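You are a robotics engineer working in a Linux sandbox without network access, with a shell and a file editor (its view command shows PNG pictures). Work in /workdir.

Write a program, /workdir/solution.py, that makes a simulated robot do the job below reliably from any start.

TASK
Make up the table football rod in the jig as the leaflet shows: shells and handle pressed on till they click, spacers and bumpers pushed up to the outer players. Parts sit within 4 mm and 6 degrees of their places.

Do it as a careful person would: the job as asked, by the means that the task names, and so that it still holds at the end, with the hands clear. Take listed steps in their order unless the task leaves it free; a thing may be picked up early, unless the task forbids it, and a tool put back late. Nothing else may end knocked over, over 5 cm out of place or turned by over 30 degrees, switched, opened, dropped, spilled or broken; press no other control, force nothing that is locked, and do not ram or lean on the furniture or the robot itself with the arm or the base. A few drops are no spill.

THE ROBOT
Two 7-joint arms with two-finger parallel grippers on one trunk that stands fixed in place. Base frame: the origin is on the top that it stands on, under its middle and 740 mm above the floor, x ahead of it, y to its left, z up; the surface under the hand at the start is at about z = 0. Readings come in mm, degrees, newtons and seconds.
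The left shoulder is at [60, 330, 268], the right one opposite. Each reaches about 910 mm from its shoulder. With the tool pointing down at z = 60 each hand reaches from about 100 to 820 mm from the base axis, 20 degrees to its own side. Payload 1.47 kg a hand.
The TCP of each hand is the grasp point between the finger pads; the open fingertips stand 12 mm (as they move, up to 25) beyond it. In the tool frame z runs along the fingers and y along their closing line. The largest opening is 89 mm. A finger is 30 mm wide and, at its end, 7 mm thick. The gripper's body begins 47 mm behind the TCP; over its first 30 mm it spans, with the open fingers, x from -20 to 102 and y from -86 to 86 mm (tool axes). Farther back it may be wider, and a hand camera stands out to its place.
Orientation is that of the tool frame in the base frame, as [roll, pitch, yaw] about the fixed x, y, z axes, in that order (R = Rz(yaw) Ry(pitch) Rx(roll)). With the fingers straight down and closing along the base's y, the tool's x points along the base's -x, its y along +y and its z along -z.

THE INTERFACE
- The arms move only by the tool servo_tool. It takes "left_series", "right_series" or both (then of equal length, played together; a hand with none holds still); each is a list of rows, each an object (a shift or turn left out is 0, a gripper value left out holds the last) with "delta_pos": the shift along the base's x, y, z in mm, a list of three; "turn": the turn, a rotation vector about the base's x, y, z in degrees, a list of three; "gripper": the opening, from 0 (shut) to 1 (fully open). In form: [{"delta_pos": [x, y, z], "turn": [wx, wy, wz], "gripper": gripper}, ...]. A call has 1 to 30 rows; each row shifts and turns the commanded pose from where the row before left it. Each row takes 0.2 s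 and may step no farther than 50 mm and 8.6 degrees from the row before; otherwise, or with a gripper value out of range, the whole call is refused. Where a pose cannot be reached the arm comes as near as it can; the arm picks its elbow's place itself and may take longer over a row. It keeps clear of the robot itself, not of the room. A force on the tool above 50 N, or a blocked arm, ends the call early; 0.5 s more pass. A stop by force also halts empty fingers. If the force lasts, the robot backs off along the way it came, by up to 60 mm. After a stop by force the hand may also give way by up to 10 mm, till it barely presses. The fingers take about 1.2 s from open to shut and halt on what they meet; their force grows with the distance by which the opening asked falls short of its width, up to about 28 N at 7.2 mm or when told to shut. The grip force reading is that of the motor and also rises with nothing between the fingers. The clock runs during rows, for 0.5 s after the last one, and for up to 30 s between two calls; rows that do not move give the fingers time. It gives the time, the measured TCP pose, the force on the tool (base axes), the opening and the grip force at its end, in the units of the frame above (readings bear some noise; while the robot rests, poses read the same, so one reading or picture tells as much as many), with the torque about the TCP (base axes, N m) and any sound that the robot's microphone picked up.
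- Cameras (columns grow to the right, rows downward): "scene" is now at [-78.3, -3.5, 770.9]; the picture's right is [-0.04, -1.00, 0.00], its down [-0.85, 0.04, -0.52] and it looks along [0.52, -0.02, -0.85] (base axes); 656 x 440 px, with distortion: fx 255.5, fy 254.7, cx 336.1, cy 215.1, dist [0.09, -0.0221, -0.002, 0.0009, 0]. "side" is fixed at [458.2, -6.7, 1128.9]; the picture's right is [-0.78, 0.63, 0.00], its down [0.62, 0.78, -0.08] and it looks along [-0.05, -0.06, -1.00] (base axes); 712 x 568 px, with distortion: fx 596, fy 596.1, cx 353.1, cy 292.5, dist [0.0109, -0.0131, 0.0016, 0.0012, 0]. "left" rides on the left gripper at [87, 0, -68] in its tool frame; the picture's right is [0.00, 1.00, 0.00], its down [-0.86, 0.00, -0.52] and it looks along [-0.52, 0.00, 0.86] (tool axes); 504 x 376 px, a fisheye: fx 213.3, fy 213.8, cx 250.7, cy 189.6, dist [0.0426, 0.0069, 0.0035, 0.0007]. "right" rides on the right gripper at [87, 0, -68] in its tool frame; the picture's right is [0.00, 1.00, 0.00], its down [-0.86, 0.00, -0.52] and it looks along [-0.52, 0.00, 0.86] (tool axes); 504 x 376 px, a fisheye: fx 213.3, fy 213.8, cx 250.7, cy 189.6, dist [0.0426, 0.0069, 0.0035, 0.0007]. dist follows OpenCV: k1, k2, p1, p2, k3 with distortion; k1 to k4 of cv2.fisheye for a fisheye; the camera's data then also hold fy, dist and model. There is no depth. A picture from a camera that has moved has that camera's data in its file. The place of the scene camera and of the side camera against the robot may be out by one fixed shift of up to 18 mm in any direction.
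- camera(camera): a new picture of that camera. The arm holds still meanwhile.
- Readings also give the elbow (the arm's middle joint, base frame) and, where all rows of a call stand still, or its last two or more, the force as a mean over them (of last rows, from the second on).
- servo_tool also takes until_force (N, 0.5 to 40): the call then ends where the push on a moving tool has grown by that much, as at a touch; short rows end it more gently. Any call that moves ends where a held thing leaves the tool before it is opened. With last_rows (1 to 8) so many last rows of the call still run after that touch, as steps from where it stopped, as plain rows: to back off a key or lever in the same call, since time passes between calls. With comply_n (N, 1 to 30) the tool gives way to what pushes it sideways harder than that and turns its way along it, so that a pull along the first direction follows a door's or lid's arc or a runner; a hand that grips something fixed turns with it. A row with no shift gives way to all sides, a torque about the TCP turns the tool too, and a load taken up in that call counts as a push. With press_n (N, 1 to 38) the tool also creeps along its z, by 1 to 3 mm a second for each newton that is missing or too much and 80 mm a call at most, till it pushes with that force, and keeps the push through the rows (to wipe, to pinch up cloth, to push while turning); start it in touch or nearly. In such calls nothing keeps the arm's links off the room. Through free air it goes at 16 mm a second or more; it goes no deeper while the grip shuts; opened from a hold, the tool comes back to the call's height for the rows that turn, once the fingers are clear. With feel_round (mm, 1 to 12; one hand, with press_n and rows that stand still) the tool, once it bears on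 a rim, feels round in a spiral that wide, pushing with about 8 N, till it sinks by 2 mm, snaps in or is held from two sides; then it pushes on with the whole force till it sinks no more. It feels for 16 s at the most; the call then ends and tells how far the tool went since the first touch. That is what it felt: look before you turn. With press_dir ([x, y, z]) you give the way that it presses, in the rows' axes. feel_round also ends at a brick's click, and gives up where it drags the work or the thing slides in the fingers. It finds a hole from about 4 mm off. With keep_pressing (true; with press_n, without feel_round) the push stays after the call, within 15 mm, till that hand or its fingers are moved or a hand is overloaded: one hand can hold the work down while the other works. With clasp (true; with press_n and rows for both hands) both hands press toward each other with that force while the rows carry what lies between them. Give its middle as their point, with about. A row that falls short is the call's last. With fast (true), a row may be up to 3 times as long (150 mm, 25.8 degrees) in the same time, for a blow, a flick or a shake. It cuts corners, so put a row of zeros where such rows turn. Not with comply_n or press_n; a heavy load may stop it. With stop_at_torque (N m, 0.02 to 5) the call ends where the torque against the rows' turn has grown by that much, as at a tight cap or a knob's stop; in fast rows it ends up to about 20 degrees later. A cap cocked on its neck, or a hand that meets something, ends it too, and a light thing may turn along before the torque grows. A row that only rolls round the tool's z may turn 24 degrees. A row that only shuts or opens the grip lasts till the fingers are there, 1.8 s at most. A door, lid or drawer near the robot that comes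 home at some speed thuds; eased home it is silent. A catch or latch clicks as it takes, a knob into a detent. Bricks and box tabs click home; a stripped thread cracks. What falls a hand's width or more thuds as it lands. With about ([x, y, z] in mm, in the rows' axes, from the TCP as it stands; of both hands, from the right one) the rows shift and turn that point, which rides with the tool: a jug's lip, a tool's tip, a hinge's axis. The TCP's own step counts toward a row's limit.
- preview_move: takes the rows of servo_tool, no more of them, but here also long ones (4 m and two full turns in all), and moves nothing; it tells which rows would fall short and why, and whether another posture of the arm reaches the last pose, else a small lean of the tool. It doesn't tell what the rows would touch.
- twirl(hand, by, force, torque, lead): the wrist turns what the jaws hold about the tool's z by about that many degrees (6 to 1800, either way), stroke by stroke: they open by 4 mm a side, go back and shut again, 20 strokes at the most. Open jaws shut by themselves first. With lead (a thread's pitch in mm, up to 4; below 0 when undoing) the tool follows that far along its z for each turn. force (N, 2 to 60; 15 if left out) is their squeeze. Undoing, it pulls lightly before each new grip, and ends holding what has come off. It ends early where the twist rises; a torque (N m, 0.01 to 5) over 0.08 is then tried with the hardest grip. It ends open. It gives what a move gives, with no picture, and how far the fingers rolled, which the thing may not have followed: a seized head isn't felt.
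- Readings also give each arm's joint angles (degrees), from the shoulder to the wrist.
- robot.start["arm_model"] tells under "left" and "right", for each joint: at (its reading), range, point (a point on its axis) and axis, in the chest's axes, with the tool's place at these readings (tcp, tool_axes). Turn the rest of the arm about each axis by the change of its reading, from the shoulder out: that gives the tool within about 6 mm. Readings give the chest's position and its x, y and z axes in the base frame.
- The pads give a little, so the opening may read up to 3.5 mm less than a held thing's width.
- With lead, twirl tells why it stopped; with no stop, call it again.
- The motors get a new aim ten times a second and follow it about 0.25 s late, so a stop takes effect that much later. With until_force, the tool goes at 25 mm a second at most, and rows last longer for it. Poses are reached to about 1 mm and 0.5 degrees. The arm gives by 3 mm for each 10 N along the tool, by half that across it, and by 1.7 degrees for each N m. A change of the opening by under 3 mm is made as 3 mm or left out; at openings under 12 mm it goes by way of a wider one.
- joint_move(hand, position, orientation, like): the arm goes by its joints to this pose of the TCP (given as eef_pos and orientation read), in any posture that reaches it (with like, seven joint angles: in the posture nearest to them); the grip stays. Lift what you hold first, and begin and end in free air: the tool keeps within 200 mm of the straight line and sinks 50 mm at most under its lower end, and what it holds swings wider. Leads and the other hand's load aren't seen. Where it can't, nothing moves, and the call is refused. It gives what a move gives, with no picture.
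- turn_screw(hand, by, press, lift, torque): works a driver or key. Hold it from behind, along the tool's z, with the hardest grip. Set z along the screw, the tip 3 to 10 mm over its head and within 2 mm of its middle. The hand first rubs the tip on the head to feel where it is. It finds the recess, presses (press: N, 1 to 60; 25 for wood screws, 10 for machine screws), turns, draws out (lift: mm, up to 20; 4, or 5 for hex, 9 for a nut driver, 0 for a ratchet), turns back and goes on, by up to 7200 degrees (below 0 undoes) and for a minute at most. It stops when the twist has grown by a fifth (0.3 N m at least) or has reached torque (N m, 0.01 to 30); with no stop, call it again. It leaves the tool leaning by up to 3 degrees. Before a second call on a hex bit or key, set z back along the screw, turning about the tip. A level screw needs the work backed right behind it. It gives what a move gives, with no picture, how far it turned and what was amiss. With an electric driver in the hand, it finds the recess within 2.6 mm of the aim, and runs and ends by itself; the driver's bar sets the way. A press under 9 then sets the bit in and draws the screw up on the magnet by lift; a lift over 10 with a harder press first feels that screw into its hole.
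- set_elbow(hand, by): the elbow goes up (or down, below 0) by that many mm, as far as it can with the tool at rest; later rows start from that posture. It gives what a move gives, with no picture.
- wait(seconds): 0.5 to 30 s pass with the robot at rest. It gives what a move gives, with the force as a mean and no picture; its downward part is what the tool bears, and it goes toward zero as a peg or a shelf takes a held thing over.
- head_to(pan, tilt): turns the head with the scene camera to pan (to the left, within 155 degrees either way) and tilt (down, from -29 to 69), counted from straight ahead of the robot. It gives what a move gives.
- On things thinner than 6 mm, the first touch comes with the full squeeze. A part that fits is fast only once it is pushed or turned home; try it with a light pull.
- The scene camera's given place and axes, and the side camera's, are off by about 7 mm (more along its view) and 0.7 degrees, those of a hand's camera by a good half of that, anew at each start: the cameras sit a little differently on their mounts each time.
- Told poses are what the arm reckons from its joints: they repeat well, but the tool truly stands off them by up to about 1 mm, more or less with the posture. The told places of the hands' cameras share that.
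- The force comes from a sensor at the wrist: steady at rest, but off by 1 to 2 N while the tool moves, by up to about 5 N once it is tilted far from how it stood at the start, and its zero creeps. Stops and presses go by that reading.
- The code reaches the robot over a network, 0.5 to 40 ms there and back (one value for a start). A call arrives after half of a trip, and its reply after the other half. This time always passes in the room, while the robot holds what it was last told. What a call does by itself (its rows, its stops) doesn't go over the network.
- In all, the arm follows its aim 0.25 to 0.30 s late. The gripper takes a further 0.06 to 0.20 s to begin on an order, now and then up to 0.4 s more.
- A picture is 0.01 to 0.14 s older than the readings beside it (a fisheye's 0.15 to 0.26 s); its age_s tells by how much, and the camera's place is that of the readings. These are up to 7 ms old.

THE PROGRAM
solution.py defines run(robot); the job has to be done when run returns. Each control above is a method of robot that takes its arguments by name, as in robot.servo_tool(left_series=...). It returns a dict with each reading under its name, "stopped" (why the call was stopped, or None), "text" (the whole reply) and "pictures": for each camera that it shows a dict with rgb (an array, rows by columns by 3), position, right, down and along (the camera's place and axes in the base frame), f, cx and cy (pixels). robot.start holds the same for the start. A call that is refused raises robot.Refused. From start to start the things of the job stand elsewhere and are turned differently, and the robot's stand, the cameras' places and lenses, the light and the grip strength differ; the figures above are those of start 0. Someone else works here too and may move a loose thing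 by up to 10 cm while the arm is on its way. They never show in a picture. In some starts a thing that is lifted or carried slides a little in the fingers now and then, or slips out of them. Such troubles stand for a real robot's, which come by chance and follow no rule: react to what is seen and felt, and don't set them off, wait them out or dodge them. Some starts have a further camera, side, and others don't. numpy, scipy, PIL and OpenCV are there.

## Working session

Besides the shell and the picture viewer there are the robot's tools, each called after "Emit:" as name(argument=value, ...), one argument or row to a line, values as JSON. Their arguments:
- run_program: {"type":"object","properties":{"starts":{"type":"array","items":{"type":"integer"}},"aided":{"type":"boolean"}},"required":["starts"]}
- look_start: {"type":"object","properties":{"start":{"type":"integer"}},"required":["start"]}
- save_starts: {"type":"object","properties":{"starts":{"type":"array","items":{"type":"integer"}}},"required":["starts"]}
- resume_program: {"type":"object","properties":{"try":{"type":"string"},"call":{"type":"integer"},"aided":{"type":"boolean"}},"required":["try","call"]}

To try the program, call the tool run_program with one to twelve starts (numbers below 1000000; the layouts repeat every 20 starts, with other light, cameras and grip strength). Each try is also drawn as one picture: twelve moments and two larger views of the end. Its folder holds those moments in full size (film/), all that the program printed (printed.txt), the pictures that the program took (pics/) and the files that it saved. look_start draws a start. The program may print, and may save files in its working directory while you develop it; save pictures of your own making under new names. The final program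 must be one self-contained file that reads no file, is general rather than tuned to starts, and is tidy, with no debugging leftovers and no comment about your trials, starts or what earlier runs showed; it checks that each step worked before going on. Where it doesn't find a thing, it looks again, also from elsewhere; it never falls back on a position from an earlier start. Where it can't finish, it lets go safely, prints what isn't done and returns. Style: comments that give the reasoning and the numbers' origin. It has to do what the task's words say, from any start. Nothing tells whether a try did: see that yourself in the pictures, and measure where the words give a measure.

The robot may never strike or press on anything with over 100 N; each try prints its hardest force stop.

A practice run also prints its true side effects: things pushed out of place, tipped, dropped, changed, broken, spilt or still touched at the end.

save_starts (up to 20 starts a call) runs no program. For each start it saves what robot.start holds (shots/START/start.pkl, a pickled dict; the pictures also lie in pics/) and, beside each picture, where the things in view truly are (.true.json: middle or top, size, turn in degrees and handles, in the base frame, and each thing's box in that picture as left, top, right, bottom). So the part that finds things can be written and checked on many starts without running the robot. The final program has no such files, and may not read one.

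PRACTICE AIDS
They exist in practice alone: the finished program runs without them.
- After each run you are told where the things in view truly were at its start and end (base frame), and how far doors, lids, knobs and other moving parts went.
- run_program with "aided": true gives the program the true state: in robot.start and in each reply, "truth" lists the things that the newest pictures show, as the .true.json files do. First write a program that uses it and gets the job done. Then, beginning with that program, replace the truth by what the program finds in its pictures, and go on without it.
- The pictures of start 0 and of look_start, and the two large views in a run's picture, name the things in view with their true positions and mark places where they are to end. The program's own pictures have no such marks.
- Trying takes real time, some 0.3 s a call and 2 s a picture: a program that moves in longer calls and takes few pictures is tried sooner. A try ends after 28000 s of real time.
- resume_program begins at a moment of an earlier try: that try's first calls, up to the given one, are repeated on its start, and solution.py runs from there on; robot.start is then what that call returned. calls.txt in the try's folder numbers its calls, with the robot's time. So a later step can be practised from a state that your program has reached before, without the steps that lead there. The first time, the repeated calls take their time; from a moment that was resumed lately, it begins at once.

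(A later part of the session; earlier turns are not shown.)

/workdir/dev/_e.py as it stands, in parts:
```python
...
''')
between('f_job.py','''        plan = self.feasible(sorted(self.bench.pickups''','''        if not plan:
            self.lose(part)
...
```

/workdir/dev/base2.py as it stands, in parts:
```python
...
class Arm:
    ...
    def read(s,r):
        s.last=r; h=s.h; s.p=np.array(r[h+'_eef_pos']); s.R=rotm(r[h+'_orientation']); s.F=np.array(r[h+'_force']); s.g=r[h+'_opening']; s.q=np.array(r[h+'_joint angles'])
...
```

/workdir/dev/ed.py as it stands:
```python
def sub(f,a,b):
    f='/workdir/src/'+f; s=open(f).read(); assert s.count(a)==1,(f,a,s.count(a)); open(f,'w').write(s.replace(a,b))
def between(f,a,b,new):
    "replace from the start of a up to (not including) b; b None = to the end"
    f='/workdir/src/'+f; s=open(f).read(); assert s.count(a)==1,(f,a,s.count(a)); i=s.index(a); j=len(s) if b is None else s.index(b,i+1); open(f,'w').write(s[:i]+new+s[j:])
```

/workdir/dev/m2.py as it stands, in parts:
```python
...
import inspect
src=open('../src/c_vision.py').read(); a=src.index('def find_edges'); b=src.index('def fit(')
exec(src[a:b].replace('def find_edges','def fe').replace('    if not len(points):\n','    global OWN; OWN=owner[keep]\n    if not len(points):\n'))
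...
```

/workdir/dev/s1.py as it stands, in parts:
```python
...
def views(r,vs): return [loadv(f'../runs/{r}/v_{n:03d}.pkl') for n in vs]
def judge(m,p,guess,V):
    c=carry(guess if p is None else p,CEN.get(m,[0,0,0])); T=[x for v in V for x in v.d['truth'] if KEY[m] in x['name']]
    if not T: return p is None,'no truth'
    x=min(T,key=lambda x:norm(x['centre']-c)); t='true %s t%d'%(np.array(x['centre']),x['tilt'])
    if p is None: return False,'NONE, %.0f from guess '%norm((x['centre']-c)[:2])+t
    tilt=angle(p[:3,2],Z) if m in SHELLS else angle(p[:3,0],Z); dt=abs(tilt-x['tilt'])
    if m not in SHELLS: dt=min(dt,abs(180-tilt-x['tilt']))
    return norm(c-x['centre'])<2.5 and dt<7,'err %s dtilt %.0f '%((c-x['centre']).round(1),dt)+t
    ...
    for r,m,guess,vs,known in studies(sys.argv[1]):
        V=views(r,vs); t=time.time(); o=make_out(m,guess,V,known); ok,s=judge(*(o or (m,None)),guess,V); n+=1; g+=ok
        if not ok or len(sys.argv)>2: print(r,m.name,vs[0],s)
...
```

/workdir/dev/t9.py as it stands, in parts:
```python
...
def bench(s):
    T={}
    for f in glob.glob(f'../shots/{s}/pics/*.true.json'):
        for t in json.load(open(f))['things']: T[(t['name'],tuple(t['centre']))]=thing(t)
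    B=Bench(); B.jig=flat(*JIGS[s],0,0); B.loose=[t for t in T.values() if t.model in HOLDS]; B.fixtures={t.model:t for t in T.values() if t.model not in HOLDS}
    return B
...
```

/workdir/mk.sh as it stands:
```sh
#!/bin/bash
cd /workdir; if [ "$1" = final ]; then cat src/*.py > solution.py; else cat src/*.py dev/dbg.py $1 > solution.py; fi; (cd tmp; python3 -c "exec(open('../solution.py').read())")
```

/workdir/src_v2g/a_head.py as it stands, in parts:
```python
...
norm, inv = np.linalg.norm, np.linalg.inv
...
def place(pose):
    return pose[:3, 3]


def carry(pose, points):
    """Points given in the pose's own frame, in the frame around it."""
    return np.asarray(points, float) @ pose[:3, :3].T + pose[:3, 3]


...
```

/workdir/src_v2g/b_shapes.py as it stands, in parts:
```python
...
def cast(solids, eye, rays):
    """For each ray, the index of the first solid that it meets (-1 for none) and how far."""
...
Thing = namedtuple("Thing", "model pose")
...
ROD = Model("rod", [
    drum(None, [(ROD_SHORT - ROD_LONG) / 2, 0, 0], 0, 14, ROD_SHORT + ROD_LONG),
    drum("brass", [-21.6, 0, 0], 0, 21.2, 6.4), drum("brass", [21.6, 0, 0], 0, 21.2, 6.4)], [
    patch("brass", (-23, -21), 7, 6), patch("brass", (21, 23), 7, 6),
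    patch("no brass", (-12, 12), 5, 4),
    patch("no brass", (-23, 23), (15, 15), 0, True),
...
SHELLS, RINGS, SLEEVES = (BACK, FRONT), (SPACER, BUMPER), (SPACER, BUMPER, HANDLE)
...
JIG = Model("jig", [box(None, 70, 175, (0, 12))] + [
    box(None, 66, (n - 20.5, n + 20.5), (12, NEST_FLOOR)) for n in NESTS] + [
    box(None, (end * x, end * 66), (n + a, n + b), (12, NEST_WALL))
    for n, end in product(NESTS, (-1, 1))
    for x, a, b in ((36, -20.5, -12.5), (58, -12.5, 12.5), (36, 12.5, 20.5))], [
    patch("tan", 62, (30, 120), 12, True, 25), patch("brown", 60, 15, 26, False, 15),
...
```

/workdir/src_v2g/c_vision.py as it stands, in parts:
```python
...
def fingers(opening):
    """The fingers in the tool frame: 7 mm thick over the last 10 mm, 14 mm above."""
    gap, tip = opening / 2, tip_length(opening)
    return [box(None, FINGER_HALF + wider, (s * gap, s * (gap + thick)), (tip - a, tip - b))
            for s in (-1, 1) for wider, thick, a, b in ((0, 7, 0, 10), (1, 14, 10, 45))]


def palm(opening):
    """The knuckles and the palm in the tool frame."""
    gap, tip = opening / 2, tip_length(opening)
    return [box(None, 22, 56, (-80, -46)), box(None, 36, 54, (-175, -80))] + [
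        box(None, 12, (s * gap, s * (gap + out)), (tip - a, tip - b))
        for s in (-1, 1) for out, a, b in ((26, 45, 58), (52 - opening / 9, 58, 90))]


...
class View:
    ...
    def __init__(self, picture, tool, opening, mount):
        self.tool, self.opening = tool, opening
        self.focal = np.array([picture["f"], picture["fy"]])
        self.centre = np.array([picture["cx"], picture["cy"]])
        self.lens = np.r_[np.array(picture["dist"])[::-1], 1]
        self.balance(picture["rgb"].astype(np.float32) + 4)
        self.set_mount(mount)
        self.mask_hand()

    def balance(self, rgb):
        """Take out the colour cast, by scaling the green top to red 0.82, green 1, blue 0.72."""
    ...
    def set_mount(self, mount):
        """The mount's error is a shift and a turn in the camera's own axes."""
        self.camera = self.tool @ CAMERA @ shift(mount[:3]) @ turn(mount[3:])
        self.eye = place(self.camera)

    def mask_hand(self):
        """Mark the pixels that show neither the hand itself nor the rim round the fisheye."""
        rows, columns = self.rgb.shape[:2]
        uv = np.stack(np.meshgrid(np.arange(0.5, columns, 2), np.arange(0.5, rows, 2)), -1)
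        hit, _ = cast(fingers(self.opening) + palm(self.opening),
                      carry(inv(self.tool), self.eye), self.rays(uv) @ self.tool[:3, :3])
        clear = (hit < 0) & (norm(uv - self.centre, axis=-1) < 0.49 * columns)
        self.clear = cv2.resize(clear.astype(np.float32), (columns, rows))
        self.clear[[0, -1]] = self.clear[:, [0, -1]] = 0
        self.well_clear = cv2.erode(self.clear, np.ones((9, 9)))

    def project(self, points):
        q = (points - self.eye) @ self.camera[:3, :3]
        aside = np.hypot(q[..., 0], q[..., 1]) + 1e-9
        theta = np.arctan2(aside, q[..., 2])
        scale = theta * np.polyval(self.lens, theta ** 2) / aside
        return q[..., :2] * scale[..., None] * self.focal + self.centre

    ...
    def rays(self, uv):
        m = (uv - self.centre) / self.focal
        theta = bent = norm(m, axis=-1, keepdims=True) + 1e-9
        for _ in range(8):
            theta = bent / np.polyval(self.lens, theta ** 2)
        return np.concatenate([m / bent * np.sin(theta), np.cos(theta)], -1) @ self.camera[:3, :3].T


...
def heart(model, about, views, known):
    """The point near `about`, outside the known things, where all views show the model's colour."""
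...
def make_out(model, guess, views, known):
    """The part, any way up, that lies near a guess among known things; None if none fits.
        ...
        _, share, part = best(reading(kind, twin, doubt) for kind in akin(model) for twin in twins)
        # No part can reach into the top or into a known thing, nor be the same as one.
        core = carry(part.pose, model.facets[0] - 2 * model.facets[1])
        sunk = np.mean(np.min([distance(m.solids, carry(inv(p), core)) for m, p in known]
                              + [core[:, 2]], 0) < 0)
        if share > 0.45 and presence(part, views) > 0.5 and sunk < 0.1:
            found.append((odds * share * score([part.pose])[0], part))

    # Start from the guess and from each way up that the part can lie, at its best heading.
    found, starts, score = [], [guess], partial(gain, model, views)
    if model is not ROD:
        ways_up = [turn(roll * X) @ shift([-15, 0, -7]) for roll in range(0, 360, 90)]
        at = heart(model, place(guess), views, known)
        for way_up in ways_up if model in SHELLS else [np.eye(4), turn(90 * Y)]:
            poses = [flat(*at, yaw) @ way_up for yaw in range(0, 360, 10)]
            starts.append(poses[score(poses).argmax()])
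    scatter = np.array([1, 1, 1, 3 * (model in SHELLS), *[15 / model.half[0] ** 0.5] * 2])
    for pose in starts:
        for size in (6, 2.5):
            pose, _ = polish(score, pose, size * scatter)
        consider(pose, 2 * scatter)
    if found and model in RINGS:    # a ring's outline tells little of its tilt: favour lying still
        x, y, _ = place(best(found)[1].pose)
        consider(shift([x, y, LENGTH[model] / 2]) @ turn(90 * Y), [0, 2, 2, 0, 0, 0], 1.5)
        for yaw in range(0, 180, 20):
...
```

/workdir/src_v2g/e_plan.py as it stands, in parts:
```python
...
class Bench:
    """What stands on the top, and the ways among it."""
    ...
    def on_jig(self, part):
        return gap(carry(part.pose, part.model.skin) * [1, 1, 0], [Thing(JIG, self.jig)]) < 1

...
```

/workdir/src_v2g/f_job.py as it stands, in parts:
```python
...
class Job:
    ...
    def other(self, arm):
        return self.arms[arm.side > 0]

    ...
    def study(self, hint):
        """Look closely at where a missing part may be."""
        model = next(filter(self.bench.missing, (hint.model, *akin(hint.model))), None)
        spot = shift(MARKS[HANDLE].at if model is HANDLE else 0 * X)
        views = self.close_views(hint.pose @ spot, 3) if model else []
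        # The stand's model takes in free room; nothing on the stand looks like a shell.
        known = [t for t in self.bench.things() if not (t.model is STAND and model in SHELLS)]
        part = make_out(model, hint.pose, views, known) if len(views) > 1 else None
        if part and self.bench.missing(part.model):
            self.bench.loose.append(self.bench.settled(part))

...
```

```bash
cd /workdir; cat src/e_plan.py
```

```text
# --------------------------------------------------------------------------------- planning
# Costs only rank the ways that are possible; one unit is as bad as one degree of the hand's lean.

JAW_ROOM = 14           # the jaws open this much wider than a part
DETOUR = 75             # the cost of putting a shell down to regrip it


class Hold(NamedTuple):
    """A way for the fingers to stand at a part, to grip it or to push it."""

    tool: np.ndarray        # the tool's pose in the part's frame
    width: float            # the jaws' opening
    room: float = JAW_ROOM  # how much wider they come down
    short: float = 0        # how far before its seat a sleeve has to be let go
    cost: float = 0
    final: bool = True      # whether the part can go into its place like this


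Plan = namedtuple("Plan", "cost arm part hold source target")


def hand_at(x, low, opening, lean=0, twist=0):
    """The tool with the middle of its fingertips at x and their lowest corner at height low.

    It leans toward +x; with no twist its camera is on that side and its jaws close along y.
    """
    tip = [x, 0, low + FINGER_HALF * abs(np.sin(np.radians(lean)))]
    return shift(tip) @ turn(lean * Y) @ tool_pose(tip_length(opening) * Z, twist)


# For each section of a shell: how far toward the head the pads may reach, and its width.
SECTIONS = {"torso": (28, 31.6), "shorts": (-6, 25.6), "foot": (-30, 23.2)}
ROD_CLEAR = 8.5         # fingertips this far from the axis of the 14 mm rod pass over it


def shell_holds(final, names=SECTIONS, rolls=(0,), leans=(0, -12, 12, -24, 24, -34, 34)):
    """The pads cover a shell's side from 3 mm up, and stop short of its next wider section.

    They reach deeper on one that lies aslant, where they only meet two of its edges.
    """
    holds, middle = [], shift(SHELL_THICK / 2 * Z)
    for name, roll, lean, twist in product(names, rolls, leans, (0, 180)):
        (edge, width), a = SECTIONS[name], np.radians(lean)
        width = abs(turn(roll * X)[1, 1:3]) @ [width, SHELL_THICK]
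        x = edge - FINGER_HALF * np.cos(a) - max(0, (SHELL_THICK - 3) * np.tan(a))
        hand = hand_at(x, -1 if roll % 90 else 3, width, lean, twist)
        holds.append(Hold(middle @ turn(roll * X) @ inv(middle) @ hand, width, final=name == final,
                          cost=10 * (name == "foot") + 25 * (roll % 90 > 0)))
    return holds


def pinches(x, low, width, lean=0):
    """With the very fingertips: only to fetch a round part that has rolled against something."""
    return [Hold(hand_at(x, low, width, lean, twist), width, 6, cost=70, final=False)
            for twist in (0, 180)]


def ring_holds(model, diameter):
    """By its sides; the same with the fingers' corners, if it stands on end; by its upper rim.

    Only the last fits where the rod's end is next to one of the robot's columns.
    """
    half, low = LENGTH[model] / 2, 4 - diameter / 2
    return [hold for twist in (0, 180) for hold in (
        Hold(hand_at(0, low, diameter, 0, twist), diameter, short=25 - half, cost=twist / 18),
        Hold(hand_at(half - 12, -21, diameter, -45, twist), diameter, short=8),
        Hold(hand_at(0, ROD_CLEAR, 2 * half, 0, twist - 90), 2 * half, short=33 - half, cost=60))
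    ] + pinches(0, -4, diameter) + pinches(half - 9, -18, diameter, -60)


def ring_pushes(model):
    """From behind, with the fingers astride the rod or else shut above it."""
    half = LENGTH[model] / 2
    return [hold for twist in (0, 180) for hold in (
        Hold(hand_at(-half - FINGER_HALF, -7, 18, 0, twist), 18, 0, cost=twist / 18),
        Hold(hand_at(-half - 7, ROD_CLEAR, 0, 0, twist - 90), 0, 0, cost=60))]


# A front shell goes in by its shorts, as the rod is in the fingers' way at the torso. The rod is
# held as near its middle as its collar allows, and less deeply if it lies on the bare top.
HOLDS = {BACK: shell_holds("torso"), FRONT: shell_holds("shorts"),
         ROD: [Hold(hand_at(-46, low, 14, 0, twist), 14, cost=cost)
               for low, cost in ((-13, 0), (-5, 40)) for twist in (0, 180)]
         + pinches(0, -4, 14) + pinches(-85, -4, 14),
         SPACER: ring_holds(SPACER, 25), BUMPER: ring_holds(BUMPER, 30),
         HANDLE: [Hold(hand_at(x, low, 33, 0, twist), 33, short=short, cost=cost + twist / 18 - x)
                  for x, short in ((0, 6), (-42, 22))
                  for low, cost in ((-12, 0), (-7, 30)) for twist in (0, 180)]
         + pinches(0, -3, 33)}
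# A shell that lies on its face or edge is passed from one of these holds to one of those. On its
# pins, a back shell tips by 20 degrees to one side.
OVERTURNED = shell_holds(None, ("torso", "foot"), (180, -160, 160, -90, 90))
UPRIGHT = shell_holds(None, ("torso", "foot"), leans=(0,))

# A front shell is pressed midway between its pins, with the fingertips' lowest edge.
PUSHES = {FRONT: [Hold(flat(16, 0, 0, yaw) @ hand_at(-np.sign(lean) * 14, 14.4, 0, lean), 0, 0)
                  for yaw in range(0, 360, 45) for lean in (0, -12, 12, -24, 24)],
          ROD: HOLDS[ROD], SPACER: ring_pushes(SPACER), BUMPER: ring_pushes(BUMPER),
          HANDLE: [Hold(hand_at(-LENGTH[HANDLE] / 2 - FINGER_HALF, -12, 0, 0, twist), 0, 0)
                   for twist in (0, 180)]}
# The shut fingers with the long edge of one tip on a point: they need the least room like this.
FINGERTIPS = [
    Hold(turn(yaw * Z) @ turn(lean * Y) @ tool_pose([-7, 0, tip_length(0)], twist), 0, 0)
    for yaw, lean, twist in product(range(0, 360, 30), (5, 25, 45), (-90, 90))]


def standing(pose):
    return abs(pose[2, 0]) > 0.5


def overturned(part):
    return part.model in SHELLS and part.pose[2, 2] < 0.7


def crests(part):
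    """The points of a part's upper side that lie over the middles of its solids."""
    model, pose = part
    eyes = {tuple(carry(pose, solid.middle)[:2].round()) + (200,) for solid in model.solids}
    return [eye - cast(model.solids, carry(inv(pose), eye), -pose[2:3, :3])[1] * Z for eye in eyes]


def alike(model, pose, flips=(0,)):
    """The poses of a part that come to the same thing: round parts may be spun about their axis."""
    spins = [0] if model in SHELLS else range(0, 360, 15) if standing(pose) else range(-60, 61, 10)
    return [pose @ turn(flip * Z) @ turn(spin * X) for flip in flips for spin in spins]


def levelled(pose):
    """A round part's pose, spun so that its z is uppermost."""
    return flat(*place(pose), bearing(pose[:3, 0])) @ turn((angle(pose[:3, 0], Z) - 90) * Y)


def upward(tool):
    """The steepest way for the jaws to leave a part: they can only slide along their pads."""
    return unit(Z - tool[2, 1] * tool[:3, 1])


@lru_cache
def hand_skin(opening):
    return np.vstack([skin(fingers(opening), 6), skin(palm(opening) + HAND_FITTINGS, 11)])


def gap(points, things, radius=0):
    """The least distance of balls from things; only counted up to 30 mm."""
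    least = 30
    for model, pose in things:
        local = carry(inv(pose), points)
        local = local[(abs(local - model.middle) < model.half + radius + least).all(1)]
        if len(local):
            least = min(least, distance(model.solids, local).min() - radius)
    return least


def arm_gap(arm, tool, opening, things):
    """How clear the hand is, and the wrist and forearm: a chain of balls of 55 mm radius."""
    p = arm.posture(tool)
    links = np.vstack([carry(tool, [-200 * Z, -260 * Z]), np.linspace(p.wrist, p.elbow, 6)])
    return min(gap(carry(tool, hand_skin(round(opening))), things),
               gap(links, [t for t in things if t.model in (LEAFLET, WALLS)], 55))


def stance_cost(arm, pose, hold, things):
    """How awkward it is to come down to a hold on a part at that pose; inf if it can't be done."""
    tool, opening = pose @ hold.tool, round(hold.width + hold.room)
    lean = angle(tool[:3, 2], -Z)
    strain = max(arm.strain(tool), arm.strain(shift(60 * Z) @ tool)) if lean < 62 else np.inf
    if strain == np.inf:
        return np.inf
    tips = carry(tool, np.vstack([hand_skin(opening), hand_skin(round(hold.width))]))
    if min(tips[:, 2].min(), gap(tips, things)) < 0.5:
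        return np.inf
    # What lies under the fingertips may be near, since its height is known; all else may not.
    room = min(arm_gap(arm, shift(up * upward(tool)) @ tool, opening, things) for up in (16, 40))
    if room < 1.5:
        return np.inf
    failures = sum(near(tool, pose, 20, 10) for pose in arm.shunned)
    return hold.cost + lean + strain + max(0, 12 - room) ** 2 / 2 + 25 * failures


def run_cost(arm, pose, hold, things, first, last):
    """The cost of the worst stance on a straight run between two shifts of a part's pose."""
    stages = np.linspace(first, last, 2 + int(norm(last - first) / 20))
    return max(stance_cost(arm, shift(stage) @ pose, hold, things) for stage in stages)


def way_out(arm, part, hold, things):
    """The level shift that brings a part out from under the rod; None if there is none."""
    body = carry(part.pose, part.model.skin)
    things = [t for t in things if t.model is ROD]
    for length, heading in product(range(0, 200, 20), range(0, 360, 30)):
        way = carry(turn(heading * Z), length * X)
        if min(gap(body + way + up * Z, things) for up in (20, 32)) > 5 and all(
                arm_gap(arm, shift(share * way) @ part.pose @ hold.tool, hold.width, things) > 2
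                for share in np.linspace(0, 1, length // 7 + 1)
        ) and arm.strain(shift(way) @ part.pose @ hold.tool) < 60:
            return way
    return None


# What is searched for: the height of its origin as it is laid out, and the yaws tried.
PARTS = [(BACK, 0, (0, 360, 10)), (ROD, ROD_ON_REST, (30, 151, 2)), (HANDLE, 27, (0, 180, 10)),
         (BUMPER, 25, (0, 180, 15)), (SPACER, 22, (0, 180, 15))]
COUNT = {BACK: 3, FRONT: 3, ROD: 1, HANDLE: 1, BUMPER: 2, SPACER: 2}
LIKE_ENOUGH = 0.68      # about a third of a thing's patches may be hidden, shaded or blurred
# Where a hand can stand to have a point in its picture: how far back, how far up, and its pitch.
NEAR_LOOKOUTS = [(0, 0, 0), (80, 30, 0), (-30, 0, -20), (130, 0, 25)]
FAR_LOOKOUTS = [(-80, 40, -10), (-140, 50, -20), (200, 40, 35)]


class Bench:
    """What stands on the top, and the ways among it."""

    def __init__(self):
        self.jig = None
        self.fixtures = {}      # by model
        self.placed = {}        # by step: the parts that are at their seats, or on the rod
        self.loose = []

    def things(self, but=None):
        """All that a hand has to keep clear of."""
        things = [Thing(STAND, np.eye(4)), *self.fixtures.values(), *self.parts()]
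        if self.jig is not None:
            things += [Thing(JIG, self.jig), Thing(WALLS, self.jig)]
        return [thing for thing in things if thing is not but]

    def elbow_room(self, point):
        """How far an elbow, 90 mm thick, could go from a point before it met a wall."""
        if self.jig is None:
            return np.inf
        return distance(WALLS.solids, carry(inv(self.jig), [point]))[0] - 45

    def parts(self):
        return self.loose + list(self.placed.values())

    def missing(self, model):
        return COUNT[model] - sum(part.model is model for part in self.parts())

    def forget(self, part):
        self.loose = [thing for thing in self.loose if thing is not part]

    def find_fixtures(self, views):
        """Find what is only to be kept clear of. Returns the survey, and where parts may lie."""
        survey, heading = Survey(views), bearing(self.jig[:3, 0])
        top = survey.distance(TOP, self.jig) < -10
        top &= survey.distance(STAND.solids, np.eye(4)) > 0
        taken, yaws = np.zeros_like(top), heading + np.arange(-30, 31, 2)
        for model in (LEAFLET, BATTEN, REST):
            for pose, score in survey.find(model, 0, yaws, 1, top & ~taken):
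                if score > LIKE_ENOUGH:
                    self.fixtures[model] = Thing(model, pose)
            if model in self.fixtures:
                taken |= survey.distance(model.solids, self.fixtures[model].pose) < 0
            if model is LEAFLET:
                top &= ~taken
        return survey, top

    def sightings(self, views):
        """Forget loose parts that are gone, and yield what looks like those that are missing.

        Each comes with its likeness; the big ones first, as they hide look-alikes of the small.
        """
        (survey, top), heading = self.find_fixtures(views), bearing(self.jig[:3, 0])
        for part in self.loose:
            if presence(part, views) < 0.4:
                self.forget(part)
        for model, z, yaws in PARTS:
            wanted = sum(map(self.missing, akin(model)))
            cells = top.copy()
            for other, pose in self.parts() if wanted else []:
                if model.colour[0] in other.colour[~other.absent]:
                    cells &= survey.distance(other.solids, pose) > 8
            for pose, score in survey.find(
                    model, z, heading + np.arange(*yaws), wanted + 2, cells) if wanted else []:
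                yield Thing(shell_kind(pose, views) if model in SHELLS else model,
                            self.lying(model, pose) if model in SLEEVES else pose), score

    def in_groove(self, pose):
        if BATTEN not in self.fixtures:
            return False
        across, along, _ = abs(carry(inv(self.fixtures[BATTEN].pose), place(pose)))
        return across < 7 and along < BATTEN.half[1]

    def lying(self, model, pose):
        """A round part lies along the batten's groove if it is in it, else on the top."""
        x, y, yaw, floor = *pose[:2, 3], bearing(pose[:3, 0]), 0
        if self.in_groove(pose):
            yaw += wrap(2 * (bearing(self.fixtures[BATTEN].pose[:3, 1]) - yaw)) / 2
            floor = GROOVE_FLOOR
        return flat(x, y, floor + HOLDS[model][0].width / 2, yaw)

    def settled(self, part):
        """A part that is seen to lie about flat lies just so: this takes out the views' error."""
        model, pose = part
        if model in SHELLS:
            rest = flat(*pose[:2, 3], 0, bearing(pose[:3, 0]))
        else:
            pose = levelled(pose)
            rest = self.lying(model, pose)
        return Thing(model, rest if near(rest, pose, 3.5, 20 if model in RINGS else 6) else pose)

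    def on_jig(self, part):
        return gap(carry(part.pose, part.model.skin) * [1, 1, 0], [Thing(JIG, self.jig)]) < 1

    def viewpoints(self, arms, at, count):
        """The first arm that gets well round a point, and poses that see it from several sides."""
        def usable(arm, pose):
            return (arm.strain(pose) < 8 and not any(near(pose, bad, 20, 10) for bad in arm.shunned)
                    and arm_gap(arm, pose, FULLY_OPEN, self.things()) > 20)

        for lookouts in (NEAR_LOOKOUTS, NEAR_LOOKOUTS + FAR_LOOKOUTS):
            around = [
                tool_pose([*at[:2], TRAVEL_HEIGHT + up], twist) @ shift(-back * X) @ turn(pitch * Y)
                for twist in range(0, 360, 45) for back, up, pitch in lookouts]
            choices = [(arm, [pose for pose in around if usable(arm, pose)]) for arm in arms]
            arm, poses = max(choices, key=lambda choice: min(14, len(choice[1])))
            if len(poses) > count:
                break
        sights = unit(np.reshape([carry(pose, place(CAMERA)) - at for pose in poses], (-1, 3)))
        costs = np.array([norm(place(pose) - at) + angle(pose[:3, 2], -Z)
                          + norm(turn_between(arm.pose, pose)) / 8 for pose in poses])
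        chosen = []         # near and upright ones, but each well apart from those before it
        for _ in range(min(count, len(poses))):
            chosen.append(poses[costs.argmin()])
            costs += 500 * np.maximum(0, 1 - norm(sights - sights[costs.argmin()], axis=1)) ** 2
        first = np.sign(arm.posture(arm.pose).roll)
        return arm, sorted(chosen, key=lambda pose: -first * arm.posture(pose).roll)

    def route(self, arm, goal):
        """The straightest route that keeps the arm and its load 20 mm from everything."""
        things, load, routes = self.things(), arm.load, []
        for bow in (0, -60, 60, -120, -180):
            poses = arm.route(goal, TRAVEL_HEIGHT, bow * X)
            rooms = [arm_gap(arm, pose, arm.opening, things) for pose in poses[:-1]]
            if load:
                body = carry(load.pose, load.model.skin)
                rooms += [gap(carry(pose, body), things) for pose in poses[:-1]]
            tight = sum(max(0, 20 - room) ** 2 for room in rooms)
            awkward = sum(min(100, arm.strain(pose)) for pose in poses)
            routes.append((10 * tight + awkward + abs(bow), poses))
            if routes[-1][0] < 60:
                break
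        return cheapest_first(routes)[0][1]

    def pickups(self, arms, part, holds):
        """All ways to take a part, as plans that have no target yet."""
        things = self.things(but=part)
        flips = (0, 180) if part.model in RINGS else (0,)
        for arm, hold, pose in product(arms, holds, alike(part.model, part.pose, flips)):
            cost = stance_cost(arm, pose, hold, things) + norm(place(pose) - arm.shoulder) / 40
            if cost < np.inf and way_out(arm, Thing(part.model, pose), hold, things) is not None:
                yield Plan(cost, arm, part, hold, pose, None)

    def plans(self, arms, part, targets, run_in, final):
        """All ways to take a part and bring it to one of the targets, the easiest first."""
        things, ends, plans = self.things(but=part), {}, []
        holds = [hold for hold in HOLDS[part.model] if hold.final or not final]
        for plan in self.pickups(arms, part, holds):
            arm, hold = plan.arm, plan.hold
            if (arm, id(hold)) not in ends:
                ends[arm, id(hold)] = [
                    (run_cost(arm, pose, hold, things, -run_in, -hold.short * unit(run_in)), pose)
                    for target in targets for pose in alike(part.model, target)]
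            for cost, target in ends[arm, id(hold)]:
                if cost < np.inf:
                    # Short ways, small turns and a wrist near its middle are preferred.
                    effort = (norm(place(target) - place(plan.source))
                              + norm(turn_between(plan.source, target))
                              + abs(arm.posture(target @ hold.tool).roll)) / 40
                    plans.append(plan._replace(cost=plan.cost + cost + effort, target=target))
        return cheapest_first(plans)

    def pushes(self, arms, part, run_in):
        """All ways to push a placed part, the easiest first. The nearer arm is the stiffer one."""
        things = [thing for thing in self.things(but=part) if thing.model is not ROD]
        return cheapest_first(
            Plan(run_cost(arm, pose, hold, things, -run_in, 0 * X)
                 + norm(place(pose) - arm.shoulder) / 5
                 + abs(arm.posture(pose @ hold.tool).roll) / 40, arm, part, hold, None, pose)
            for arm, hold, pose in product(arms, PUSHES[part.model], alike(*part)))

    def clearings(self, arms, part):
        """Level shifts that take a part to where it can be picked up; short, roomy ones first."""
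        things, body, ways = self.things(), carry(part.pose, part.model.skin), []
        rolls = part.model not in SHELLS and not standing(part.pose)
        for length, heading in product((18, 30, 45, 65, 90, 120, 150),
                                       range(0, 360, 180 if rolls else 30)):
            way = carry(turn((bearing(part.pose[:3, 0]) + heading) * Z), length * X)
            rooms = [gap(body + share * way, things) for share in np.linspace(0, 1, length // 6)]
            if (min(rooms) > min(rooms[0], 2) - 1.5
                    and distance(TOP, carry(inv(self.jig), body + way)).max() < -20):
                ways.append((length - 4 * gap(body + way + 9 * Z, things), way))
        holds, rated = OVERTURNED if overturned(part) else HOLDS[part.model], []
        for cost, way in cheapest_first(ways)[:20]:
            plans = self.pickups(arms, Thing(part.model, shift(way) @ part.pose), holds)
            rated.append((cost + 2 * min([150] + [plan.cost for plan in plans]), way))
        return [way for _, way in cheapest_first(rated)]

    def drags(self, arms, part):
        """Ways to slide a part that is off the bench's list to a clearing, under a fingertip."""
        if part.model is ROD or (part.model in SLEEVES and self.in_groove(part.pose)):
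            return          # these would only be pulled off what holds them
        things = self.things()
        starts = cheapest_first(
            Plan(stance_cost(arm, shift(at), hold, things), arm, part, hold, shift(at), None)
            for arm, hold, at in product(arms, FINGERTIPS, crests(part)))
        for way in self.clearings(arms, part) if starts else []:
            plans = []
            for plan in starts:
                # Drawn along a line that misses its middle, a part swings round and stays behind.
                lever = abs(np.cross(place(plan.source) - place(part.pose), unit(way))[2])
                cost = run_cost(plan.arm, plan.source, plan.hold, things, way / 4, way)
                plans.append(plan._replace(cost=plan.cost + cost + 2 * lever,
                                           target=shift(way) @ plan.source))
            yield from cheapest_first(plans)[:6]

    def meeting(self, plan, taker):
        """A pose in the air where the other hand can take a shell over, and its hold; or None."""
        ways = []           # midway between the arms, and high enough for level hands
        for x, y, yaw, roll, hold in product(
                (300, 340, 380), (0, -70, 70), (0, 180), range(0, 360, 45), UPRIGHT):
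            pose = flat(x, y, 310, yaw) @ turn(roll * X)
            hands = [(plan.arm, pose @ plan.hold.tool), (taker, pose @ hold.tool)]
            # Each hand comes from its own side, not from below, and has its own end of the shell.
            if abs(hold.tool[0, 3] - plan.hold.tool[0, 3]) > 30 and all(
                    arm.side * tool[1, 2] < -0.6 and tool[2, 2] < 0.1 and arm.strain(tool) < 20
                    and arm_gap(arm, tool, 50, self.things()) > 25 for arm, tool in hands):
                effort = sum(40 * arm.strain(tool) + abs(arm.posture(tool).roll)
                             for arm, tool in hands)
                ways.append((x - abs(y) - effort, pose, hold))
        return best(ways)[1:] if ways else None

    def allot(self, arms, steps):
        """Share like parts out among their seats. Returns for each step its part and the plans."""
        parts = [thing for thing in self.loose if thing.model is steps[0].model]
        table = [
            [self.plans(arms, part, [self.jig @ step.seat], self.jig[:3, :3] @ step.run_in, True)
             for part in parts] for step in steps[:len(parts)]]
        detour = 3 * DETOUR if steps[0].model in SLEEVES else DETOUR
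        costs = [[min([detour] + [plan.cost for plan in plans]) for plans in row] for row in table]
        pairs = zip(*linear_sum_assignment(costs)) if parts else []
        return [(steps[i], parts[j], table[i][j]) for i, j in pairs]

    def berths(self, part, seat):
        """Free places for a round part on the rest or the batten, the nearest to its seat first."""
        holder, poses = REST, [flat(0, 30, ROD_ON_REST, 90)]
        if part.model in SLEEVES:
            # Fingers that hold a ring aslant meet the batten first, and let it fall the last bit.
            z = GROOVE_FLOOR + HOLDS[part.model][0].width / 2 + 12 * standing(part.pose)
            holder = BATTEN
            poses = [flat(0, y, z, yaw) for y in range(-140, 141, 20) for yaw in (90, -90)]
        poses = [self.fixtures[holder].pose @ pose for pose in poses if holder in self.fixtures]
        others = [other for other in self.parts() if other is not part]
        for pose in sorted(poses, key=lambda pose: norm(place(pose) - place(seat))):
            if gap(carry(pose, part.model.skin), others) > (8 if part.model is ROD else 25):
                yield pose

    def spots(self, arms, part, seat):
        """Free places on the top, the nearest first, from which a shell can go to its seat."""
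        things = self.things(but=part)
        ends = [(stance_cost(arm, seat, hold, things), arm, hold)
                for arm, hold in product(arms, HOLDS[part.model]) if hold.final]
        ends = [end for end in ends if end[0] < min(cost for cost, _, _ in ends) + 10]
        things.append(Thing(ROD, self.jig @ ROD_SEAT))
        points = lattice([(190, 560), span(620), (0, 0)], 35)       # within easy reach
        points = points[distance(TOP, carry(inv(self.jig), points)) < -100]
        detour = norm(points - place(part.pose), axis=1) + norm(points - place(seat), axis=1) / 2
        for point, yaw in product(points[detour.argsort()], (0, -45, 45, -90, 90)):
            spot = flat(*point, yaw)
            if gap(carry(spot, part.model.skin), things) > 25 and any(
                    stance_cost(arm, spot, hold, things) < cost + 3 for cost, arm, hold in ends):
                yield spot
```

```bash
cd /workdir/dev; cat > /tmp/e1.py <<'EOF'
from ed import *
sub('c_vision.py','''        self.set_mount(mount)
        self.mask_hand()
''','''        self.set_mount(mount)
        self.clear = np.pad(np.ones_like(self.rgb[1:-1, 1:-1, 0]), 1)
        self.mask(fingers(opening) + palm(opening), tool)
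''')
between('c_vision.py','    def mask_hand(self):','    def project(self, points):','''    def mask(self, solids, pose):
        """Leave out the pixels that show solids at a pose, and the rim round the fisheye."""
        rows, columns = self.clear.shape
        uv = np.stack(np.meshgrid(np.arange(0.5, columns, 2), np.arange(0.5, rows, 2)), -1)
        hit, _ = cast(solids, carry(inv(pose), self.eye), self.rays(uv) @ pose[:3, :3])
        clear = (hit < 0) & (norm(uv - self.centre, axis=-1) < 0.49 * columns)
        self.clear *= cv2.resize(clear.astype(np.float32), (columns, rows))
        self.well_clear = cv2.erode(self.clear, np.ones((9, 9)))

''')
sub('c_vision.py','''    # Start from the guess and from each way up that the part can lie, at its best heading.
''','''    for view, (other, pose) in product(views, known):
        if other is ROD and model in SHELLS:        # a shell can lie under it
            view.mask(other.solids, pose)
    # Start from the guess and from each way up that the part can lie, at its best heading.
''')
EOF
PYTHONPATH=$PYTHONPATH:. python3 /tmp/e1.py; time python3 s1.py '034_start82' all
```

```text
034_start82 handle 22 err [ 0.5 -0.6 -0.1] dtilt 0 true [427. -44.  27.] t89
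034_start82 back shell 30 NONE, 117 from guess true [124. 222.   9.] t161
034_start82 back shell 39 err [-0.2  0.2 -0.6] dtilt 7 true [124. 222.   9.] t161
034_start82 back shell 48 err [ 0.5 -0.   0.5] dtilt 2 true [224. 240.  10.] t0
034_start82 front shell 74 err [ 0.3 -0.5  0.1] dtilt 1 true [ 259. -297.    7.] t0
034_start82 front shell 78 err [-0.7 -0.2  0.6] dtilt 1 true [ 192. -294.    7.] t0
034_start82 front shell 87 NONE, 126 from guess true [ 192. -294.    7.] t0
034_start82 front shell 94 NONE, 21 from guess true [191. 110.  45.] t0
034_start82 front shell 97 err [-0.7 -0.4  0.5] dtilt 1 true [ 192. -294.    7.] t0
034_start82 front shell 104 err [-0.5 -0.2  1.3] dtilt 5 true [ 192. -294.    7.] t0
034_start82 front shell 113 NONE, 127 from guess true [ 192. -294.    7.] t0
034_start82 front shell 120 NONE, 21 from guess true [191. 110.  45.] t0
034_start82 front shell 123 err [-0.7 -0.3  0.5] dtilt 1 true [ 192. -294.    7.] t0
034_start82 front shell 130 err [-0.4  0.1  1.2] dtilt 2 true [ 192. -294.    7.] t0
034_start82 front shell 133 NONE, 36 from guess true [191. -40.  45.] t0
034_start82 front shell 142 NONE, 124 from guess true [ 192. -294.    7.] t0
034_start82 front shell 149 NONE, 21 from guess true [191. 110.  45.] t0
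034_start82 front shell 152 err [-0.1 -0.4  1.7] dtilt 5 true [ 192. -294.    7.] t0
034_start82 front shell 159 err [-0.9 -0.3  1.2] dtilt 4 true [ 192. -294.    7.] t0
034_start82 front shell 162 NONE, 129 from guess true [ 192. -294.    7.] t0
034_start82 front shell 171 NONE, 123 from guess true [ 192. -294.    7.] t0
034_start82 front shell 178 NONE, 21 from guess true [191. 110.  45.] t0
034_start82 front shell 181 err [-0.9 -0.1  1.2] dtilt 4 true [ 192. -294.    7.] t0
034_start82 front shell 184 err [-0.1  0.   1.1] dtilt 8 true [ 181. -282.    7.] t0
034_start82 front shell 193 err [-0.6  0.  -0. ] dtilt 1 true [ 181. -282.    7.] t0
034_start82 front shell 200 err [-0.3 -0.1  4.1] dtilt 25 true [ 181. -282.    7.] t0
034_start82 front shell 203 NONE, 21 from guess true [191. 110.  45.] t0
034_start82 front shell 206 NONE, 105 from guess true [ 181. -282.    7.] t0
034_start82 front shell 219 err [-0.5  0.   0.3] dtilt 3 true [ 181. -282.    7.] t0
034_start82 front shell 226 err [ 0.1 -0.1  0.3] dtilt 2 true [ 181. -282.    7.] t0
034_start82 front shell 229 NONE, 21 from guess true [191. 110.  45.] t0
034_start82 front shell 232 NONE, 106 from guess true [ 181. -282.    7.] t0
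034_start82 front shell 245 err [-0.6  0.1  0.8] dtilt 7 true [ 181. -282.    7.] t0
034_start82 front shell 248 err [-0.1 -0.2 -0.4] dtilt 1 true [ 168. -292.    7.] t0
17 of 34 good; 2.9 s each
real	1m35.820s
user	1m35.841s
sys	0m0.232s
```

```bash
cd /workdir/dev; cat > /tmp/e1.py <<'EOF'
from ed import *
sub('c_vision.py','''    for view, (other, pose) in product(views, known):
        if other is ROD and model in SHELLS:        # a shell can lie under it
            view.mask(other.solids, pose)
''','')
sub('c_vision.py','''        at = heart(model, place(guess), views, known)
''','''        at = heart(model, place(guess), views, known)
        for view, (other, pose) in product(views, known):
            if other is ROD and model in SHELLS and at[2] < pose[2, 3] - 7:
                view.mask(other.solids, pose)       # the shell lies lower, so the rod may hide it
''')
EOF
PYTHONPATH=$PYTHONPATH:. python3 /tmp/e1.py; (python3 s1.py '034_start82' all | grep -v 'NONE, [0-9][0-9][0-9]' > /tmp/o1.txt &  python3 s1.py '032_start*' > /tmp/o2.txt; wait); cat /tmp/o1.txt /tmp/o2.txt
```

```text
034_start82 handle 22 err [ 0.5 -0.6 -0.1] dtilt 0 true [427. -44.  27.] t89
034_start82 back shell 39 err [-0.2  0.2 -0.6] dtilt 7 true [124. 222.   9.] t161
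034_start82 back shell 48 err [ 0.5 -0.   0.5] dtilt 2 true [224. 240.  10.] t0
034_start82 front shell 74 err [ 0.3 -0.5  0.1] dtilt 1 true [ 259. -297.    7.] t0
034_start82 front shell 78 NONE, 68 from guess true [ 192. -294.    7.] t0
034_start82 front shell 94 NONE, 21 from guess true [191. 110.  45.] t0
034_start82 front shell 97 err [-0.6 -0.4  0.4] dtilt 2 true [ 192. -294.    7.] t0
034_start82 front shell 104 err [-0.4 -0.2  1.1] dtilt 2 true [ 192. -294.    7.] t0
034_start82 front shell 120 NONE, 21 from guess true [191. 110.  45.] t0
034_start82 front shell 123 err [-0.7 -0.3  0.5] dtilt 0 true [ 192. -294.    7.] t0
034_start82 front shell 130 err [-0.5  0.1  1.3] dtilt 3 true [ 192. -294.    7.] t0
034_start82 front shell 133 NONE, 36 from guess true [191. -40.  45.] t0
034_start82 front shell 149 NONE, 21 from guess true [191. 110.  45.] t0
034_start82 front shell 152 err [ 0.1 -0.4  1.6] dtilt 3 true [ 192. -294.    7.] t0
034_start82 front shell 159 err [-0.7 -0.2  1.1] dtilt 4 true [ 192. -294.    7.] t0
034_start82 front shell 178 NONE, 21 from guess true [191. 110.  45.] t0
034_start82 front shell 181 err [-0.9 -0.1  1.2] dtilt 4 true [ 192. -294.    7.] t0
034_start82 front shell 184 NONE, 2 from guess true [ 181. -282.    7.] t0
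034_start82 front shell 193 err [-0.5  0.1  0.2] dtilt 2 true [ 181. -282.    7.] t0
034_start82 front shell 200 NONE, 1 from guess true [ 181. -282.    7.] t0
034_start82 front shell 203 NONE, 21 from guess true [191. 110.  45.] t0
034_start82 front shell 219 err [-0.5 -0.1  4.2] dtilt 26 true [ 181. -282.    7.] t0
034_start82 front shell 226 NONE, 1 from guess true [ 181. -282.    7.] t0
034_start82 front shell 229 NONE, 21 from guess true [191. 110.  45.] t0
034_start82 front shell 245 err [-0.7  0.2  0.6] dtilt 4 true [ 181. -282.    7.] t0
034_start82 front shell 248 err [-0.1 -0.2 -0.4] dtilt 1 true [ 168. -292.    7.] t0
14 of 34 good; 3.7 s each
032_start60 back shell 30 NONE, 84 from guess true [228. 111.  22.] t14
032_start61 back shell 40 NONE, 119 from guess true [157.  57.  39.] t17
032_start69 back shell 26 NONE, 111 from guess true [300. -88.  22.] t0
032_start77 back shell 37 NONE, 31 from guess true [240.  60.  34.] t0
87 of 91 good; 3.0 s each
```

```bash
cd /workdir/dev; cat > /tmp/e1.py <<'EOF'
from ed import *
sub('c_vision.py','''        for view, (other, pose) in product(views, known):
            if other is ROD and model in SHELLS and at[2] < pose[2, 3] - 7:
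                view.mask(other.solids, pose)       # the shell lies lower, so the rod may hide it
''','')
sub('f_job.py','''        part = make_out(model, hint.pose, views, known) if len(views) > 1 else None
''','''        if model in SHELLS and not self.bench.on_jig(hint):     # it may lie under the rod
            for view, rod in product(views, [t for t in known if t.model is ROD]):
                view.mask(ROD.solids, rod.pose)
        part = make_out(model, hint.pose, views, known) if len(views) > 1 else None
''')
EOF
PYTHONPATH=$PYTHONPATH:. python3 /tmp/e1.py
python3 - <<'EOF'
s=open('s1.py').read()
s=s.replace("V=views(r,vs); t=time.time(); o=","V=views(r,vs); rodmask(m,guess,V,known); t=time.time(); o=")
s=s.replace("def judge(","""def rodmask(m,guess,V,known):
    b=Bench(); b.jig=[p for k,p in known if k is JIG][0]
    if m in SHELLS and not b.on_jig(Thing(m,guess)):
        for v,(k,p) in product(V,known):
            if k is ROD: v.mask(ROD.solids,p)
def judge(""")
open('s1.py','w').write(s)
EOF
(python3 s1.py '034_start82' all | grep -v 'NONE, [0-9][0-9][0-9]' > /tmp/o1.txt &  python3 s1.py '032_start*' > /tmp/o2.txt; wait); cat /tmp/o1.txt /tmp/o2.txt
```

```text
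034_start82 handle 22 err [ 0.5 -0.6 -0.1] dtilt 0 true [427. -44.  27.] t89
034_start82 back shell 39 err [-0.2  0.2 -0.6] dtilt 7 true [124. 222.   9.] t161
034_start82 back shell 48 err [ 0.5 -0.   0.5] dtilt 2 true [224. 240.  10.] t0
034_start82 front shell 74 err [ 0.3 -0.5  0.1] dtilt 1 true [ 259. -297.    7.] t0
034_start82 front shell 78 err [-0.7 -0.2  0.6] dtilt 1 true [ 192. -294.    7.] t0
034_start82 front shell 94 NONE, 21 from guess true [191. 110.  45.] t0
034_start82 front shell 97 err [-0.7 -0.4  0.5] dtilt 1 true [ 192. -294.    7.] t0
034_start82 front shell 104 err [-0.5 -0.2  1.3] dtilt 5 true [ 192. -294.    7.] t0
034_start82 front shell 120 NONE, 21 from guess true [191. 110.  45.] t0
034_start82 front shell 123 err [-0.7 -0.3  0.5] dtilt 1 true [ 192. -294.    7.] t0
034_start82 front shell 130 err [-0.4  0.1  1.2] dtilt 2 true [ 192. -294.    7.] t0
034_start82 front shell 133 NONE, 36 from guess true [191. -40.  45.] t0
034_start82 front shell 149 NONE, 21 from guess true [191. 110.  45.] t0
034_start82 front shell 152 err [-0.1 -0.4  1.7] dtilt 5 true [ 192. -294.    7.] t0
034_start82 front shell 159 err [-0.9 -0.3  1.2] dtilt 4 true [ 192. -294.    7.] t0
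034_start82 front shell 178 NONE, 21 from guess true [191. 110.  45.] t0
034_start82 front shell 181 err [-0.9 -0.1  1.2] dtilt 4 true [ 192. -294.    7.] t0
034_start82 front shell 184 err [-0.1  0.   1.1] dtilt 8 true [ 181. -282.    7.] t0
034_start82 front shell 193 err [-0.6  0.  -0. ] dtilt 1 true [ 181. -282.    7.] t0
034_start82 front shell 200 err [-0.3 -0.1  4.1] dtilt 25 true [ 181. -282.    7.] t0
034_start82 front shell 203 NONE, 21 from guess true [191. 110.  45.] t0
034_start82 front shell 219 err [-0.5  0.   0.3] dtilt 3 true [ 181. -282.    7.] t0
034_start82 front shell 226 err [ 0.1 -0.1  0.3] dtilt 2 true [ 181. -282.    7.] t0
034_start82 front shell 229 NONE, 21 from guess true [191. 110.  45.] t0
034_start82 front shell 245 err [-0.6  0.1  0.8] dtilt 7 true [ 181. -282.    7.] t0
034_start82 front shell 248 err [-0.1 -0.2 -0.4] dtilt 1 true [ 168. -292.    7.] t0
17 of 34 good; 2.7 s each
032_start60 back shell 30 NONE, 84 from guess true [228. 111.  22.] t14
032_start61 back shell 40 NONE, 119 from guess true [157.  57.  39.] t17
032_start69 back shell 26 NONE, 111 from guess true [300. -88.  22.] t0
032_start77 back shell 37 NONE, 31 from guess true [240.  60.  34.] t0
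87 of 91 good; 2.6 s each
```

```bash
cd /workdir; ./mk.sh final; awk 'length>100{print FILENAME": "FNR}' solution.py; python3 -m pyflakes solution.py 2>&1 | head; grep -n "mask_hand\|open(\|pickle\|truth" solution.py; wc -l solution.py; cp solution.py tmp/final_041.py; cp -r src src_v2h; df -h /workdir | tail -1
```

```text
python3.13: No module named pyflakes
2125 solution.py
/dev/vda        252G  8.9G   73G  11% /
```

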